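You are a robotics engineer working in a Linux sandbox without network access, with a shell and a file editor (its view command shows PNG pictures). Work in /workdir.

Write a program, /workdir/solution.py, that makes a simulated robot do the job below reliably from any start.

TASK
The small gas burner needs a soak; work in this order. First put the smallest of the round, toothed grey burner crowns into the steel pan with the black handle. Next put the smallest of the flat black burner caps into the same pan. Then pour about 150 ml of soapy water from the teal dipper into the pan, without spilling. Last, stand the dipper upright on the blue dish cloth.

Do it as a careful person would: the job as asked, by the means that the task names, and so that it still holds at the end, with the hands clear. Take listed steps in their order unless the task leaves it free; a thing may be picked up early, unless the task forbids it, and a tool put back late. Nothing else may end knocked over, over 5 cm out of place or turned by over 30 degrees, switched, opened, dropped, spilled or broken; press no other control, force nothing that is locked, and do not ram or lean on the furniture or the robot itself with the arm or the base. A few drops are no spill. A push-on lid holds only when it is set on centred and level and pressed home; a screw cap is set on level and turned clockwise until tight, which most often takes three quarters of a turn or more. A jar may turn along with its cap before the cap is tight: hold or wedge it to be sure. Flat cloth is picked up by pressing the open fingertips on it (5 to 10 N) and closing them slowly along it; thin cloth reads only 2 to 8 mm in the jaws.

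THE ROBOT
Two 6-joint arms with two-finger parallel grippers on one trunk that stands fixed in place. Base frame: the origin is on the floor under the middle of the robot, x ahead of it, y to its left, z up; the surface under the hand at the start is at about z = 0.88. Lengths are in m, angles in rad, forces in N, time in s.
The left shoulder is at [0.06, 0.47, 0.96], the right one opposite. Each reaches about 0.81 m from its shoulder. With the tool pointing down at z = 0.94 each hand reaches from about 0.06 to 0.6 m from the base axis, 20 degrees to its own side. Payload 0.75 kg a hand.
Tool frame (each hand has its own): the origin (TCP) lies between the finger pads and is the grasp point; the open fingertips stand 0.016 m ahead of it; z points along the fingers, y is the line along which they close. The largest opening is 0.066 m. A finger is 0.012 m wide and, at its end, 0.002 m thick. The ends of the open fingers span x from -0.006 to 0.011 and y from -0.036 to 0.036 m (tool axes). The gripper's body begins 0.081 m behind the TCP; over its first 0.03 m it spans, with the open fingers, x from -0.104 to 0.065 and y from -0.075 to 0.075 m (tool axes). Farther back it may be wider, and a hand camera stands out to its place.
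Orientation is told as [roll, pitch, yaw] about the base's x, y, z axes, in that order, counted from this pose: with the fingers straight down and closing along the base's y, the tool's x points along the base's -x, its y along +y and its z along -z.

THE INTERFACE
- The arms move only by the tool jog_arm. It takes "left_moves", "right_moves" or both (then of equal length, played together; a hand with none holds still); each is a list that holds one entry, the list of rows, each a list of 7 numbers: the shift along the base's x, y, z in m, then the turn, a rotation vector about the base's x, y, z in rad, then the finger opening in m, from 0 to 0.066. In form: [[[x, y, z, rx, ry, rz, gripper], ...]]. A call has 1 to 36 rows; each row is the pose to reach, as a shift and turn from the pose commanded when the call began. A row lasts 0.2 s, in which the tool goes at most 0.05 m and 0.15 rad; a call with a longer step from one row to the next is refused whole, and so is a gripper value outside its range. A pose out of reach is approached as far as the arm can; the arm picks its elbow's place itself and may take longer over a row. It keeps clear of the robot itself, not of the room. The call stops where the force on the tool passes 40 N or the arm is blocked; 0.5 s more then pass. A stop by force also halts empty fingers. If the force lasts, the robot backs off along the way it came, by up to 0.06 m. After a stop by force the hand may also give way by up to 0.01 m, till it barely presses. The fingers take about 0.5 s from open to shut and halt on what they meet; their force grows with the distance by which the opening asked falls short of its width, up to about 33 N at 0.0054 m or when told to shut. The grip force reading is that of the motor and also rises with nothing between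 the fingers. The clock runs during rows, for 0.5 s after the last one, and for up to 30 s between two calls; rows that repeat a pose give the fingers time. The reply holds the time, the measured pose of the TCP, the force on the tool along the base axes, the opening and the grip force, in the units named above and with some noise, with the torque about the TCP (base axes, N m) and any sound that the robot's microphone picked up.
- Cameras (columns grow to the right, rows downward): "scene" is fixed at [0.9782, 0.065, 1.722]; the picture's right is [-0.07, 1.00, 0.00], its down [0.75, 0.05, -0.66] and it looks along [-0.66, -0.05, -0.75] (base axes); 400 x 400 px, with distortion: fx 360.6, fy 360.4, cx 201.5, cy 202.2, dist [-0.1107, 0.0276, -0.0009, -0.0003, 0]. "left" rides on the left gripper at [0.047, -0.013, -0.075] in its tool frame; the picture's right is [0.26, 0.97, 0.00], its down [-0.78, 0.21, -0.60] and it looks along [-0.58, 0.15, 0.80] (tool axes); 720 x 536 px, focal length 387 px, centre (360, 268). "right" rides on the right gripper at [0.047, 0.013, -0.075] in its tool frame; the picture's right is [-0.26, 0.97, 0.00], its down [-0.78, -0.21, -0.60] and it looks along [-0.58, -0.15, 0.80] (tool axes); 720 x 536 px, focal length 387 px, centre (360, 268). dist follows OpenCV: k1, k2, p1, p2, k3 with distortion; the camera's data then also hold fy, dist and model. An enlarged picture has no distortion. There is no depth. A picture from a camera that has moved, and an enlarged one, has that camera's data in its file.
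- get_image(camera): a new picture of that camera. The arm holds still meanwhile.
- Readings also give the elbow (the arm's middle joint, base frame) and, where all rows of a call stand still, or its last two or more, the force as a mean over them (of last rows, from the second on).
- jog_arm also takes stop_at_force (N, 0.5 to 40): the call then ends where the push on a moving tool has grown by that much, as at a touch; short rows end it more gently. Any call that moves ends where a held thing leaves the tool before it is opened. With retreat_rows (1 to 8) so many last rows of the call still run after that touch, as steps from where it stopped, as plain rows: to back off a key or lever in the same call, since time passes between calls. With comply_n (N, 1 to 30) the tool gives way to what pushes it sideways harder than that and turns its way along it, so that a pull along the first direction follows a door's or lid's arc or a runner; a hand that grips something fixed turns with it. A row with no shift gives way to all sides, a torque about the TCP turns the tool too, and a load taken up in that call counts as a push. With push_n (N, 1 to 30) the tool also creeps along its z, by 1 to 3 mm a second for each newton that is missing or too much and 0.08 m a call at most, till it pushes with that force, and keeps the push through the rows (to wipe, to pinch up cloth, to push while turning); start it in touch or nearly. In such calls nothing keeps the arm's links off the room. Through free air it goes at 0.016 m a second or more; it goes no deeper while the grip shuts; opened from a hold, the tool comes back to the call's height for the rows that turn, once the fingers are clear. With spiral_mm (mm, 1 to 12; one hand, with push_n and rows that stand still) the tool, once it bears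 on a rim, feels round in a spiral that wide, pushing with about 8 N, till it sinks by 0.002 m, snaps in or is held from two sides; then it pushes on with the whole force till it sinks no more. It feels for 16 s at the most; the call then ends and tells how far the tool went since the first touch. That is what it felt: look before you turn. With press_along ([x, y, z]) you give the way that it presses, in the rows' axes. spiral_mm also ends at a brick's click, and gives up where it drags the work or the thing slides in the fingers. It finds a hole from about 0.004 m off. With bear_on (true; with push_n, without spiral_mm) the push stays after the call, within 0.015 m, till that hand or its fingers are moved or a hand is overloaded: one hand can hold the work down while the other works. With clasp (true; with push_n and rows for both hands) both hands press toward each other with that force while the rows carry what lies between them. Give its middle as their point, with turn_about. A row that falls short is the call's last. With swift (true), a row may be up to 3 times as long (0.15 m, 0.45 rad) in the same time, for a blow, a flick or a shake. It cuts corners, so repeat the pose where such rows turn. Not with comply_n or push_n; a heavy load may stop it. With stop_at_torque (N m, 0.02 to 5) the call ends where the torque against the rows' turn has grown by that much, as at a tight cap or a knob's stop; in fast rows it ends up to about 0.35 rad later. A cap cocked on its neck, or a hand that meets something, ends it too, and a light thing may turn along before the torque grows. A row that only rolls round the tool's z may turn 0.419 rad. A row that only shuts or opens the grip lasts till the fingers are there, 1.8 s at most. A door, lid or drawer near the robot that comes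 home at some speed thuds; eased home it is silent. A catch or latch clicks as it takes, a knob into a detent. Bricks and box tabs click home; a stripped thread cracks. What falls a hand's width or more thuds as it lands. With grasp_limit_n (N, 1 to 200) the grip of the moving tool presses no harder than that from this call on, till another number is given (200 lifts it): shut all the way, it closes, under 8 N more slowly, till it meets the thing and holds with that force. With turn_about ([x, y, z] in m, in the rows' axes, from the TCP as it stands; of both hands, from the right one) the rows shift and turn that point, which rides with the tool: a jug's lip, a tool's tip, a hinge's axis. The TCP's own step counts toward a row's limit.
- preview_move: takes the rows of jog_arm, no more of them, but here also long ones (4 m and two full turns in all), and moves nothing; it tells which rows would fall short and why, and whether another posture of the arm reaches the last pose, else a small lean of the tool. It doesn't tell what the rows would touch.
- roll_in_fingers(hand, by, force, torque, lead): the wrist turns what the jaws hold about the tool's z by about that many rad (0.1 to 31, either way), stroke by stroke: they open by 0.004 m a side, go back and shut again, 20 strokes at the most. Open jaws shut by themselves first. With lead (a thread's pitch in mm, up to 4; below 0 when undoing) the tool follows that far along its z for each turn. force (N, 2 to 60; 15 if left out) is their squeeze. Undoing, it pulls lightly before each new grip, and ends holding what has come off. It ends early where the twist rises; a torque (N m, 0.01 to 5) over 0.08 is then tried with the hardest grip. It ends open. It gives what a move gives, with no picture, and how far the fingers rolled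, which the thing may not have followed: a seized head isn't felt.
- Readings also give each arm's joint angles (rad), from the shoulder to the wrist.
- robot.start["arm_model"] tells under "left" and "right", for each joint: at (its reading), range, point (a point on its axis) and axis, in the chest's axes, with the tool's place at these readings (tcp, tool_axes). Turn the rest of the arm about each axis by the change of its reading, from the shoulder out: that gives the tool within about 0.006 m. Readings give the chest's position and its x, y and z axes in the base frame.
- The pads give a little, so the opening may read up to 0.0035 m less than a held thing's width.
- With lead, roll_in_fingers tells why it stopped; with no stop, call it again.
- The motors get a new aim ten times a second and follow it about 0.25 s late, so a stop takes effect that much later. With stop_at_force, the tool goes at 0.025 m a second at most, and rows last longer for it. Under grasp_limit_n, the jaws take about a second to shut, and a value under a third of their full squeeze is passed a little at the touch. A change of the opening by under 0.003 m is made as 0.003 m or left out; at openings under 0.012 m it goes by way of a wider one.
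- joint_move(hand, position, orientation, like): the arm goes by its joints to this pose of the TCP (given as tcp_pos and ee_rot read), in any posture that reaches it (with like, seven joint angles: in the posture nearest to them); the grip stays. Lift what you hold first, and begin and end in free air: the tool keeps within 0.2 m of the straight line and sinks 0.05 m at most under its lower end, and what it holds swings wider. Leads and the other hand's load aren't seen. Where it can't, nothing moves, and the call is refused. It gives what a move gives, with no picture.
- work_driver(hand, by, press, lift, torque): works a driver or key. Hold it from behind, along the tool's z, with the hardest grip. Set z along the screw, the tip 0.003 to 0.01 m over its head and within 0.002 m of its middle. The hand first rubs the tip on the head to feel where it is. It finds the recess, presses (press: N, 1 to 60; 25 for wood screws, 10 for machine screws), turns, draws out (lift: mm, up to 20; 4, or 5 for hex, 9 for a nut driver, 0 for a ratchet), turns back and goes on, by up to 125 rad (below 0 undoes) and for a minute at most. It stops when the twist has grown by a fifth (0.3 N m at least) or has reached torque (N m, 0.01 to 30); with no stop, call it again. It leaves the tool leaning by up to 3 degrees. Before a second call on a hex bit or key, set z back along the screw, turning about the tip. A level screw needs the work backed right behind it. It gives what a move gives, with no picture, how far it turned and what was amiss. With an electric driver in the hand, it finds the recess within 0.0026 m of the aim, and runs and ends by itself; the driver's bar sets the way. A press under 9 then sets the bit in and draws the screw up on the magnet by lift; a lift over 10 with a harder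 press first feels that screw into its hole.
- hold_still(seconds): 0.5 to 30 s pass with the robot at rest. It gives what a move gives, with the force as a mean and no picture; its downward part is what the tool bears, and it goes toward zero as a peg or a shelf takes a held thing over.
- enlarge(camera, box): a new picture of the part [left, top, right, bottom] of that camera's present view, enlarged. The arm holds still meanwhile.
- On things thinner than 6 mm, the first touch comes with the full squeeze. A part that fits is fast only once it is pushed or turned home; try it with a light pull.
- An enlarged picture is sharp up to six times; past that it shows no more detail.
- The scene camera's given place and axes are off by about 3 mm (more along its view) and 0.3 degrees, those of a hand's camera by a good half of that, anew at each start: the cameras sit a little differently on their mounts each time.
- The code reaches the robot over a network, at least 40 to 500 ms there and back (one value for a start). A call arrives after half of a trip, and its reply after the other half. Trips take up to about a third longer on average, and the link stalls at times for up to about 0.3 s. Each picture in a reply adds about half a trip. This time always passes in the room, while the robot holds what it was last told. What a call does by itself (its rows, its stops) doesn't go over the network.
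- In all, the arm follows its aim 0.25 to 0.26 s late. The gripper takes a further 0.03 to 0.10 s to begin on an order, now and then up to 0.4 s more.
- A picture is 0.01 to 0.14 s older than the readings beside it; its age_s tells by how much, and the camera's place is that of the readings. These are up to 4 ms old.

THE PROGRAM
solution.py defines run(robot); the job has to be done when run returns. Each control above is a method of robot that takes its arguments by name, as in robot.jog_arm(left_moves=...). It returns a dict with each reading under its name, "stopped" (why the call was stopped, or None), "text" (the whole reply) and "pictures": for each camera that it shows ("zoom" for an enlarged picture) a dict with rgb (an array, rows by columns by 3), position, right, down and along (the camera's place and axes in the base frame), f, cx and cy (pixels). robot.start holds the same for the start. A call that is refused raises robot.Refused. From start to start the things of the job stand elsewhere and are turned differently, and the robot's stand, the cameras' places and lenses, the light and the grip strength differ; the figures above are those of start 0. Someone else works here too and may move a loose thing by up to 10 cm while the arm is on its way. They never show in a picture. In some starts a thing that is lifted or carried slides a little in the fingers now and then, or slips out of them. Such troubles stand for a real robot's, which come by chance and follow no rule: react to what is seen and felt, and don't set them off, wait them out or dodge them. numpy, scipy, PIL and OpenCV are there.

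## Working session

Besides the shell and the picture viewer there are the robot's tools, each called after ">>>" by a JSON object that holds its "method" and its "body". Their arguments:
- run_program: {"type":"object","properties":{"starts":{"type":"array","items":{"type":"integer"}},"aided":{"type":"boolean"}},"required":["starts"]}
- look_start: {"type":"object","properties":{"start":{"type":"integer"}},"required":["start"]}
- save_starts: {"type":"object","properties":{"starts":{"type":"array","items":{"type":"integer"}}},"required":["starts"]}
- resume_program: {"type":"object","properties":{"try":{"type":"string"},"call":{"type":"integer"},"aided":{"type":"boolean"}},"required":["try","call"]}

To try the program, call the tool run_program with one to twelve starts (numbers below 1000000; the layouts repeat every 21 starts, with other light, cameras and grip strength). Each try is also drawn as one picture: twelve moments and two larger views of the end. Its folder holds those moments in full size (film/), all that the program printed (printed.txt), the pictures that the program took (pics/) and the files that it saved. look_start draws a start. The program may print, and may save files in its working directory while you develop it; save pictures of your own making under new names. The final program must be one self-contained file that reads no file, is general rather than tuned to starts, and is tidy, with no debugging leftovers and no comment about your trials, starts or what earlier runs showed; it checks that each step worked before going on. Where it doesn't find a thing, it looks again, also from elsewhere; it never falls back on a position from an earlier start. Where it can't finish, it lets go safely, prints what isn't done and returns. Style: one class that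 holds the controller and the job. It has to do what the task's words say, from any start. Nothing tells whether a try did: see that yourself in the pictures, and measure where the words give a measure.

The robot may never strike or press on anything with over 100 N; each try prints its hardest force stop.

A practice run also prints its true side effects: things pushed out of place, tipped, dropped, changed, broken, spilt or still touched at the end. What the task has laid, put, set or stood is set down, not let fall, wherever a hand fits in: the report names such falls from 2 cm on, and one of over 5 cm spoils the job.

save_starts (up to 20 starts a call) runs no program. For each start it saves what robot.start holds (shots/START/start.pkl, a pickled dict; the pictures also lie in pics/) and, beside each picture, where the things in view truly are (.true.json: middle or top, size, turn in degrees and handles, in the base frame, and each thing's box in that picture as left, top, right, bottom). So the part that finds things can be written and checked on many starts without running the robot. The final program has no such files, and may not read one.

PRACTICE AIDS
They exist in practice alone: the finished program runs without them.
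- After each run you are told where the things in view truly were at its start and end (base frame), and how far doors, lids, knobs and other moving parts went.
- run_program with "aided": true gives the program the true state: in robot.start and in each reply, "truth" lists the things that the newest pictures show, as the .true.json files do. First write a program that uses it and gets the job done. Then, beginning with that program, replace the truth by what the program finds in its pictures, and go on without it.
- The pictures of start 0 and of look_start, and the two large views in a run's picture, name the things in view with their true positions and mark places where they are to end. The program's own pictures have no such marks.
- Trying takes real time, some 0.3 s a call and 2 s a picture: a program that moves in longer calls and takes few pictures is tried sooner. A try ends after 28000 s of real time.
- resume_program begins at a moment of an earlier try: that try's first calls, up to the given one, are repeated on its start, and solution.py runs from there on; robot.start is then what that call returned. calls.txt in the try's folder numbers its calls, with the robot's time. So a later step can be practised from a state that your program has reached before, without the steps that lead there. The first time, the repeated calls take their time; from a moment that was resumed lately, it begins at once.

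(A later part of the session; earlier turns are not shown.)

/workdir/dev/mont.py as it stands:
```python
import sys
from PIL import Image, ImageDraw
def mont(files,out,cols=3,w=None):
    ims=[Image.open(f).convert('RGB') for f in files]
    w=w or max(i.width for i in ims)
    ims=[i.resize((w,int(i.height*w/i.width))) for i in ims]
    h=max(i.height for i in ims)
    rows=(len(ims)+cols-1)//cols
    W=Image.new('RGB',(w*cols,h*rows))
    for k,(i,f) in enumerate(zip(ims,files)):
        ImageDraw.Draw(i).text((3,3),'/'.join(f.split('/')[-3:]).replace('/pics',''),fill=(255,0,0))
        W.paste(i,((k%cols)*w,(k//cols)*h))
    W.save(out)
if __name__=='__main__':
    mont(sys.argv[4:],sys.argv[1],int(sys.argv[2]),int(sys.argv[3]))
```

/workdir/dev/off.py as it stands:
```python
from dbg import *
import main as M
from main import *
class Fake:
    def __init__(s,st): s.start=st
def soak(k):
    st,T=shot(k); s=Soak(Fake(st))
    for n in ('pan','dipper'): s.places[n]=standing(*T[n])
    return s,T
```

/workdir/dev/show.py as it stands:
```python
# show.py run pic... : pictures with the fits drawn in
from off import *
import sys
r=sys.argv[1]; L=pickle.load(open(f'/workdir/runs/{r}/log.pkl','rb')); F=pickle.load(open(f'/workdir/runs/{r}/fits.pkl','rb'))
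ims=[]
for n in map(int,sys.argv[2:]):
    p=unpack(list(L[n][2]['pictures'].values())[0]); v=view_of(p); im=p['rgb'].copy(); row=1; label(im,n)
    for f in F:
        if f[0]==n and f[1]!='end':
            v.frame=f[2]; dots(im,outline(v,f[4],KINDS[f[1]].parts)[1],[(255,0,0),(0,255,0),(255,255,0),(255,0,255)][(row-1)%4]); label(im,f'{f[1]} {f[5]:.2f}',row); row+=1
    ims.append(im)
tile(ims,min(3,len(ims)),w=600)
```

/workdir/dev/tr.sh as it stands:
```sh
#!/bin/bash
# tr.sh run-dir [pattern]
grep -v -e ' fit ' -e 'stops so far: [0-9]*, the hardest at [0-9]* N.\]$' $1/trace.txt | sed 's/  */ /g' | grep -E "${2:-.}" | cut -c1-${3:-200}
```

View /tmp/m.png

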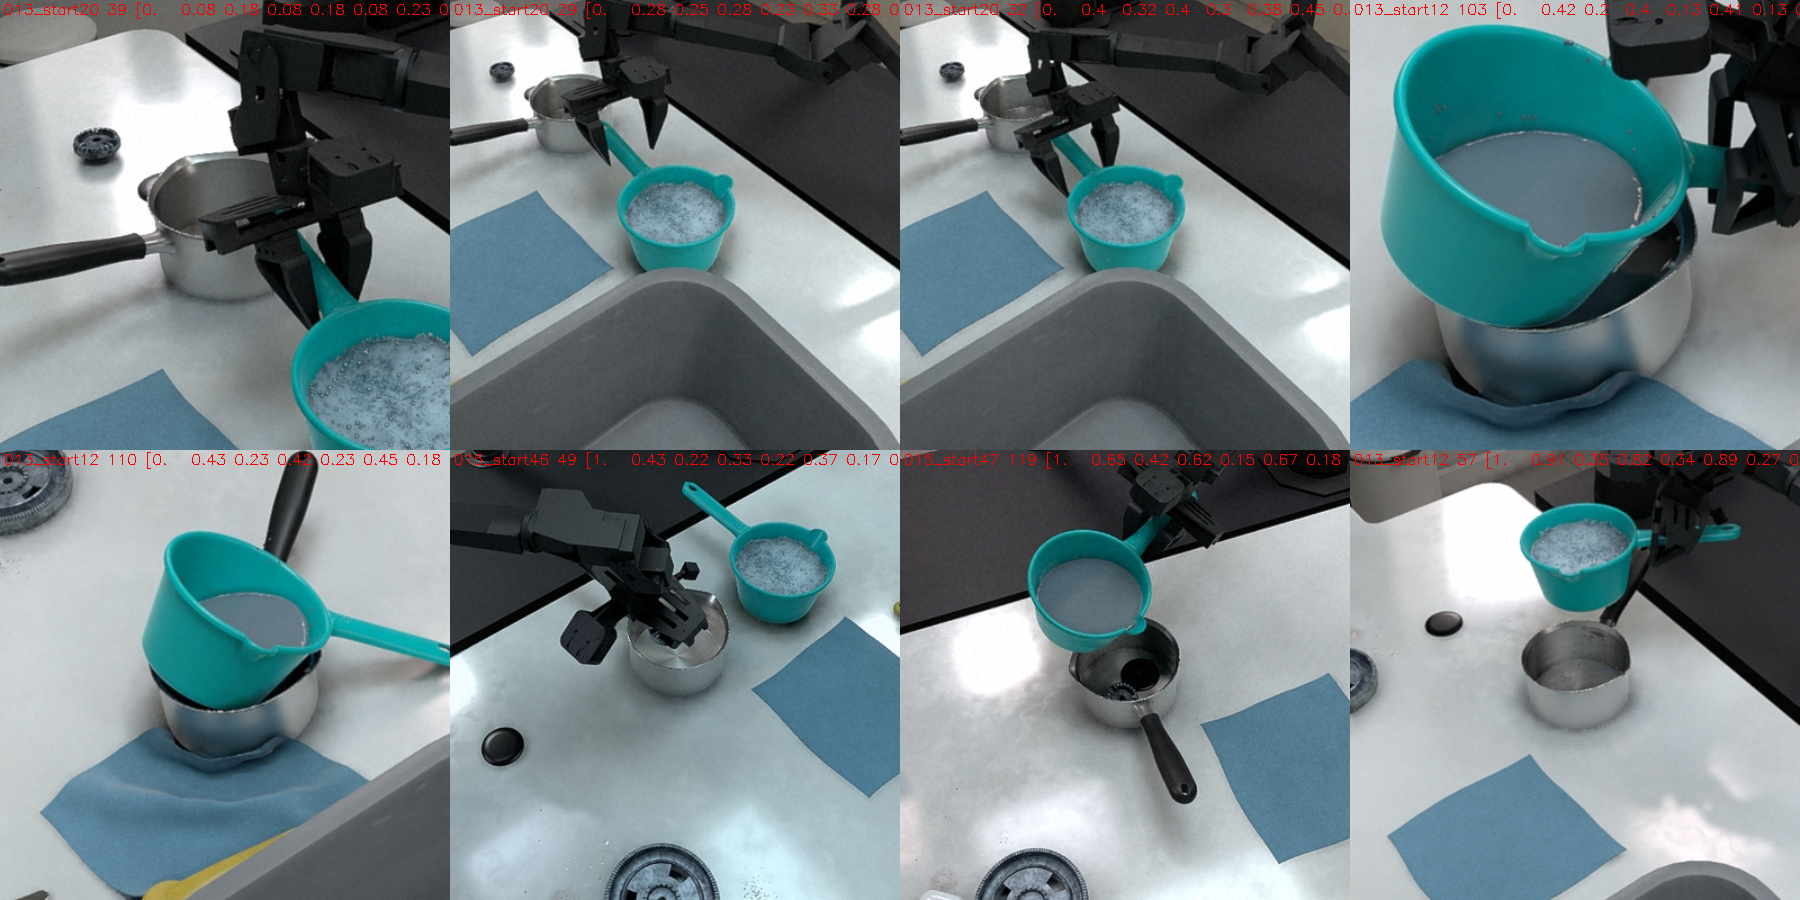

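```bash
cd /workdir && for r in 45 46 47; do dev/tr.sh runs/015_start$r 'gauge|tip\(|plan_pour|see_cloth|stand_dipper|hover' 170; done; dev/tr.sh runs/015_start47 'left|dipper|bring|carry' 210 | tail -52
```

```text
 [121-120 t288 c0.0] plan_pour() -> 0.5236 
 [121-126 t310 c0.3] hover(0.5236) -> None 
 [127-128 t313 c0.1] gauge() -> 633.3 poured 0 held_back -329
 [129-139 t348 c0.4] tip(0.5236, 0.334, 0.5287) -> None tipped 30.18
 [140-142 t350 c0.2] hover(0.5236) -> None 
 [143-144 t354 c0.1] gauge() -> 489.2 poured 144 held_back 134
 [145-145 t354 c0.1] see_cloth() -> [0.6333 0.1167 0.88 ] true [0.628 0.113 0.88 ]
 [148-148 t365 c0.1] see_cloth() -> [0.634 0.116 0.88 ] true [0.628 0.113 0.88 ]
 [160-160 t388 c0.1] see_cloth() -> [0.634 0.114 0.88 ] true [0.629 0.112 0.88 ]
[145-160 t388 c1.0] stand_dipper() -> None 
 [127-126 t237 c0.0] plan_pour() -> 0.5236 
 [127-131 t250 c0.3] hover(0.5236) -> None 
 [132-133 t252 c0.1] gauge() -> 627.8 poured 0 held_back -334
 [134-144 t283 c0.4] tip(0.5236, 0.3385, 0.5331) -> None tipped 29.85
 [145-147 t285 c0.2] hover(0.5236) -> None 
 [148-149 t288 c0.1] gauge() -> 469.2 poured 159 held_back 106
 [150-150 t288 c0.1] see_cloth() -> [0.638 0.11 0.88 ] true [0.628 0.113 0.88 ]
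 [152-152 t296 c0.1] see_cloth() -> [0.6387 0.1113 0.88 ] true [0.628 0.113 0.88 ]
 [164-164 t315 c0.1] see_cloth() -> [0.64 0.11 0.88] true [0.628 0.113 0.88 ]
[150-164 t315 c0.9] stand_dipper() -> None 
 [108-107 t198 c0.0] plan_pour() -> 0.5236 
 [108-113 t212 c0.4] hover(0.5236) -> None 
 [114-115 t215 c0.1] gauge() -> 643.8 poured 0 held_back -318
 [116-126 t246 c0.4] tip(0.5236, 0.3252, 0.5201) -> None tipped 28.89
 [127-129 t248 c0.2] hover(0.5236) -> None 
 [130-131 t250 c0.1] gauge() -> 512.1 poured 132 held_back 129
 [132-141 t277 c0.4] tip(0.5236, 0.4242, 0.5191) -> None tipped 29.36
 [142-144 t279 c0.2] hover(0.5236) -> None 
 [145-146 t281 c0.1] gauge() -> 506 poured 138 held_back 133
 [147-156 t308 c0.4] tip(0.5236, 0.4323, 0.5222) -> None tipped 29.84
 [157-159 t310 c0.1] hover(0.5236) -> None 
 [160-161 t312 c0.1] gauge() -> 489.2 poured 155 held_back 126
 [162-162 t312 c0.1] see_cloth() -> [0.628 0.122 0.88 ] true [0.628 0.113 0.88 ]
 [165-165 t322 c0.1] see_cloth() -> [0.63 0.122 0.88 ] true [0.628 0.113 0.88 ]
 [178-178 t342 c0.1] see_cloth() -> [0.63 0.122 0.88 ] true [0.627 0.112 0.88 ]
[162-178 t342 c0.8] stand_dipper() -> None 
 [106-106 t198 c0.1] watch_dipper() -> view D <[0.2902 0.2268 0.8971] y75 l3.6> tiltxy [3.3 1.6] true tilt 3 yaw 77.0 foot [0.894, 0.999] low 0.8936 dH [0.2 8.2 0.7] gap 0.0185
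 [81-106 t198 c1.2] take_dipper() -> None 
 [108-109 t209 c0.0] bring([..], 0.6) -> None D <[ 0.3676 -0.0856 0.9888] y120 l1.1> tiltxy [0.9 0.6] true tilt 1 yaw 122.0 foot [0.989, 1.082] low 0.9877 dH [ 7.2 11.4 1. ] gap 0.0185
 [108-109 t209 c0.2] carry(<[ 0.369 -0.0862 1. ] y120 l0.0>) -> None D <[ 0.3676 -0.0856 0.9888] y120 l1.1> tiltxy [0.9 0.6] true tilt 1 yaw 122.0 foot [0.989, 1.082] low 0.9877 dH [ 7.2 11.4 1. ] gap 0.0185
 [110-110 t209 c0.1] watch_dipper() -> view D <[ 0.3592 -0.0863 0.9859] y118 l1.1> tiltxy [1. 0.2] true tilt 1 yaw 122.0 foot [0.989, 1.082] low 0.9849 dH [ 2.8 12.8 -1.7] gap 0.0185
 [111-112 t212 c0.0] move(left, <[ 0.3255 -0.0053 1.0592] y123 l31.3>, 0.3, 0.003) -> None miss [ 0.6 0.7 -1.7] [-0.4 0.1 0.2] F [13.2, -24.7, 1.1] m 0.82
 [115-115 t215 c0.1] watch_dipper() -> view D <[ 0.37 -0.0845 0.9978] y121 l0.1> tiltxy [-0.1 0. ] true tilt 1 yaw 124.0 foot [0.997, 1.095] low 0.9977 dH [ 0.2 12.3 -1.5] gap 0.0185
 [116-116 t218 c0.0] bring([..], 0.5) -> None D <[ 0.3695 -0.0844 0.9822] y120 l18.3> tiltxy [ 0.3 18.3] true tilt 18 yaw 123.0 foot [0.956, 1.093] low 0.9646 dH [-1. 11.8 -0.1] gap 0.0185
 [117-117 t218 c0.1] watch_dipper() -> view D <[ 0.3717 -0.0841 0.9798] y123 l18.1> tiltxy [ 2. 18.] true tilt 18 yaw 123.0 foot [0.956, 1.093] low 0.9625 dH [-4.3 7.6 1.4] gap 0.0185
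 [118-118 t221 c0.0] move(left, <[0.3461 0.0078 1.0368] y131 l36.8>, 0.3, 0.003) -> None miss [ 1.8 0.2 -1.3] [-0. -0.2 -0.1] F [17.1, -21.5, -1.4] m 0.79
 [120-121 t230 c0.0] bring([..], 0.1) -> None D <[ 0.3759 -0.0819 0.9907] y120 l29.5> tiltxy [ 0. 29.5] true tilt 29 yaw 120.0 foot [0.946, 1.11] low 0.9631 dH [-3. 9.1 1.1] gap 0.0185
 [123-123 t237 c0.0] watch_dipper() -> view D <[ 0.3767 -0.0825 0.9895] y119 l28.9> tiltxy [-0.6 28.9] true tilt 29 yaw 120.0 foot [0.946, 1.11] low 0.9625 dH [-1.6 9.4 -1.1] gap 0.0185
 [124-124 t240 c0.0] bring([..], 0.5) -> None D <[ 0.3666 -0.0837 0.9809] y120 l18.8> tiltxy [ 0.2 18.8] true tilt 19 yaw 121.0 foot [0.954, 1.097] low 0.9628 dH [-1.2 9.4 -1.1] gap 0.0185
 [126-126 t246 c0.0] bring([..], 0.5) -> None D <[ 0.3669 -0.0882 1.001 ] y120 l0.5> tiltxy [-0.1 0.4] true tilt 2 yaw 121.0 foot [1.0, 1.102] low 1.0006 dH [ 0. 9.4 -2.3] gap 0.0185
 [127-127 t246 c0.1] watch_dipper() -> view D <[ 0.3628 -0.09 1.0038] y119 l1.3> tiltxy [-0.9 1. ] true tilt 2 yaw 121.0 foot [1.0, 1.102] low 1.0025 dH [-1.6 10. -1.3] gap 0.0185
 [128-128 t248 c0.0] move(left, <[ 0.3271 -0.0043 1.0599] y121 l31.6>, 0.3, 0.003) -> None miss [-0.4 -0.3 -1.3] [ 0.3 0.1 -0.4] F [-10.4, 19.4, -13.3] m 0.82
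 [131-131 t250 c0.1] watch_dipper() -> view D <[ 0.368 -0.0868 0.9993] y119 l0.2> tiltxy [ 0.1 -0.1] true tilt 1 yaw 121.0 foot [0.999, 1.096] low 0.9991 dH [-0.1 10.7 -1.4] gap 0.0185
 [132-132 t255 c0.0] bring([..], 0.5) -> None D <[ 0.3749 -0.0832 0.9873] y121 l24.0> tiltxy [ 0.1 24. ] true tilt 23 yaw 123.0 foot [0.95, 1.101] low 0.9645 dH [-0.9 10.9 0.5] gap 0.0185
 [133-133 t255 c0.1] watch_dipper() -> view D <[ 0.3761 -0.0826 0.9826] y122 l23.4> tiltxy [ 1.5 23.4] true tilt 23 yaw 123.0 foot [0.95, 1.101] low 0.9604 dH [-1.7 8.7 -0.5] gap 0.0185
 [134-134 t257 c0.0] move(left, <[0.351 0.0108 1.0408] y135 l39.8>, 0.3, 0.003) -> None miss [ 1.1 -1. -0.9] [-0. 0.1 0.4] F [18.3, -19.2, -0.6] m 0.78
 [136-136 t262 c0.0] bring([..], 0.1) -> None D <[ 0.3743 -0.0802 0.9915] y120 l29.5> tiltxy [ 0.2 29.5] true tilt 30 yaw 121.0 foot [0.949, 1.11] low 0.9639 dH [-1.2 9.9 0.3] gap 0.0185
 [138-138 t268 c0.1] watch_dipper() -> view D <[ 0.3752 -0.081 0.9912] y120 l29.4> tiltxy [ 0.2 29.4] true tilt 30 yaw 121.0 foot [0.949, 1.111] low 0.9638 dH [-1.5 9.1 -0.8] gap 0.0185
 [139-139 t270 c0.0] bring([..], 0.5) -> None D <[ 0.37 -0.0847 0.9867] y120 l24.1> tiltxy [-0.2 24.1] true tilt 25 yaw 121.0 foot [0.951, 1.106] low 0.9638 dH [-0.7 9.2 -1. ] gap 0.0185
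 [141-141 t277 c0.0] bring([..], 0.5) -> None D <[ 0.368 -0.0862 1.0008] y120 l0.4> tiltxy [0.3 0.2] true tilt 2 yaw 121.0 foot [1.002, 1.101] low 1.0005 dH [ 0.2 9.7 -2.4] gap 0.0185
 [142-142 t277 c0.1] watch_dipper() -> view D <[ 0.3638 -0.0878 1.0037] y119 l1.1> tiltxy [-0.4 1. ] true tilt 2 yaw 121.0 foot [1.002, 1.101] low 1.0026 dH [-1.6 10.5 -1.3] gap 0.0185
 [143-143 t279 c0.0] move(left, <[ 0.3269 -0.0043 1.0596] y121 l31.5>, 0.3, 0.003) -> None miss [-1.4 -1.2 -1.1] [-0. 0.1 -0.3] F [-9.0, 16.3, -10.9] m 0.82
 [146-146 t281 c0.1] watch_dipper() -> view D <[ 0.3665 -0.088 0.9991] y119 l0.1> tiltxy [-0.1 0.1] true tilt 1 yaw 121.0 foot [0.999, 1.096] low 0.9990 dH [-0.1 11.1 -1. ] gap 0.0185
 [147-147 t286 c0.0] bring([..], 0.5) -> None D <[ 0.3742 -0.0822 0.9852] y121 l24.7> tiltxy [ 0.4 24.7] true tilt 24 yaw 123.0 foot [0.949, 1.101] low 0.9617 dH [-0.9 11. -0.5] gap 0.0185
 [148-148 t286 c0.1] watch_dipper() -> view D <[ 0.3769 -0.0813 0.9825] y122 l24.0> tiltxy [ 1.5 24. ] true tilt 24 yaw 123.0 foot [0.949, 1.101] low 0.9598 dH [-0.4 9.5 -0.1] gap 0.0185
 [149-149 t288 c0.0] move(left, <[0.3508 0.0106 1.0409] y136 l40.2>, 0.3, 0.003) -> None miss [ 1.2 -1.3 -2.2] [0.1 0.1 0.4] F [17.9, -19.7, 1.0] m 0.77
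 [151-151 t292 c0.0] bring([..], 0.1) -> None D <[ 0.375 -0.0821 0.9964] y120 l29.9> tiltxy [-0.4 29.8] true tilt 30 yaw 121.0 foot [0.951, 1.115] low 0.9685 dH [-0.9 9.8 0.6] gap 0.0185
 [153-153 t299 c0.0] watch_dipper() -> view D <[ 0.375 -0.0823 0.9946] y120 l29.8> tiltxy [ 0. 29.8] true tilt 30 yaw 121.0 foot [0.951, 1.115] low 0.9668 dH [-1.2 8.9 -0.2] gap 0.0185
 [154-154 t301 c0.0] bring([..], 0.5) -> None D <[ 0.3707 -0.0842 0.986 ] y120 l24.7> tiltxy [-0.1 24.7] true tilt 25 yaw 121.0 foot [0.95, 1.106] low 0.9627 dH [-1.2 8.9 -1.8] gap 0.0185
 [156-156 t308 c0.0] bring([..], 0.5) -> None D <[ 0.3661 -0.0855 0.9998] y120 l0.4> tiltxy [ 0.4 -0. ] true tilt 2 yaw 120.0 foot [1.002, 1.1] low 0.9995 dH [ 0.3 9.2 -2.2] gap 0.0185
 [157-157 t308 c0.0] watch_dipper() -> view D <[ 0.3622 -0.0874 1.003 ] y119 l0.8> tiltxy [-0.5 0.6] true tilt 2 yaw 120.0 foot [1.002, 1.1] low 1.0023 dH [-1.5 9.9 -1.1] gap 0.0185
 [158-158 t310 c0.0] move(left, <[ 0.327 -0.0042 1.0596] y121 l31.5>, 0.3, 0.003) -> None miss [ 0.1 -1.9 0.3] [-0.1 0. -0.3] F [-8.9, 15.9, -10.9] m 0.81
 [161-161 t312 c0.1] watch_dipper() -> view D <[ 0.368 -0.0889 1.0007] y119 l0.2> tiltxy [-0.1 0.1] true tilt 1 yaw 121.0 foot [1.0, 1.097] low 1.0005 dH [-0.8 11.2 -1.6] gap 0.0185
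 [163-164 t322 c0.0] bring([..], 0.6) -> None D <[0.6273 0.1227 0.9272] y150 l0.2> tiltxy [0. 0.2] true tilt 1 yaw 152.0 foot [0.928, 1.026] low 0.9270 dH [-2.6 13.1 -2.8] gap 0.0185
 [163-164 t322 c0.2] carry(<[0.628 0.122 0.93 ] y150 l0.0>) -> None D <[0.6273 0.1227 0.9272] y150 l0.2> tiltxy [0. 0.2] true tilt 1 yaw 152.0 foot [0.928, 1.026] low 0.9270 dH [-2.6 13.1 -2.8] gap 0.0185
 [166-166 t322 c0.0] watch_dipper() -> view D <[0.6301 0.1218 0.9293] y152 l1.0> tiltxy [-0.4 -0.9] true tilt 1 yaw 152.0 foot [0.928, 1.026] low 0.9284 dH [-2.9 7.8 -1.6] gap 0.0185
 [167-167 t325 c0.0] move(left, <[0.5505 0.1757 0.9581] y151 l31.2>, 0.3, 0.004) -> None miss [-0.4 -0.7 -3.3] [0. 0.2 0. ] F [-1.4, -0.1, 0.6] m 0.65
 [168-168 t325 c0.0] watch_dipper() -> view D <[0.6276 0.1211 0.8969] y150 l0.2> tiltxy [0.2 0.1] true tilt 1 yaw 150.0 foot [0.897, 0.993] low 0.8967 dH [-2.9 7.8 -1.6] gap 0.0185
 [169-170 t328 c0.0] move(left, <[0.5502 0.1757 0.9436] y151 l31.2>, 0.3, 0.004) -> None miss [ 0.6 1.2 -0.8] [ 0. -0.2 0.2] F [3.3, -1.3, 3.7] m 0.64
 [171-171 t328 c0.0] watch_dipper() -> view D <[0.6294 0.1239 0.8855] y150 l0.1> tiltxy [-0.1 -0.1] true tilt 1 yaw 151.0 foot [0.885, 0.981] low 0.8853 dH [-2.9 8.1 -0.7] gap 0.0185
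 [172-172 t330 c0.0] move(left, <[0.5497 0.1752 0.9324] y151 l31.3>, 0.12) -> None miss [ 0.7 -0.4 3.3] [-0. -0.3 0.1] F [2.3, -0.2, 3.7] m 0.63
 [173-173 t330 c0.0] watch_dipper() -> view D <[0.6286 0.1216 0.8779] y150 l0.2> tiltxy [-0.2 -0.1] true tilt 1 yaw 151.0 foot [0.877, 0.974] low 0.8778 dH [-2.7 7.9 -1.5] gap 0.0185
 [174-174 t332 c0.0] grip(left, 0.066) -> None gap 0.0657 F [1.9, -0.4, 2.7] z 0.9362
 [175-175 t336 c0.0] move(left, <[0.5053 0.2 1.0209] y151 l32.1>, 0.5) -> None miss [ 0.4 0.4 12.2] [-0.7 -0.9 0.1] F [15.0, -8.0, 0.5] m 0.90
 [176-176 t342 c0.0] travel(left, <[0.26 0.4699 1.13 ] y180 l0.0>) -> None miss [-2.5 0.9 7.2] [ 0.3 -1.5 0.1] F [10.7, -1.9, 6.8] m 0.24
 [177-177 t342 c0.1] look_for(dipper, [0.6286 0.1216 0.88 ], 0.03) -> True err [-3.3 5.2 -1. ] yaw 151.2
 [177-177 t342 c0.1] find(dipper) -> None 
[162-178 t342 c0.8] stand_dipper() -> None 
```

```bash
cd /workdir/dev && python3 show.py 015_start47 115 123 131 161 179 && cp /tmp/m.png /tmp/a.png && python3 show.py 015_start46 133 141 149  && cp /tmp/m.png /tmp/b.png && python3 show.py 015_start45 128 136 144 && python3 mont.py /tmp/c.png 1 1800 /tmp/b.png /tmp/m.png
```

```text
(no output)
```

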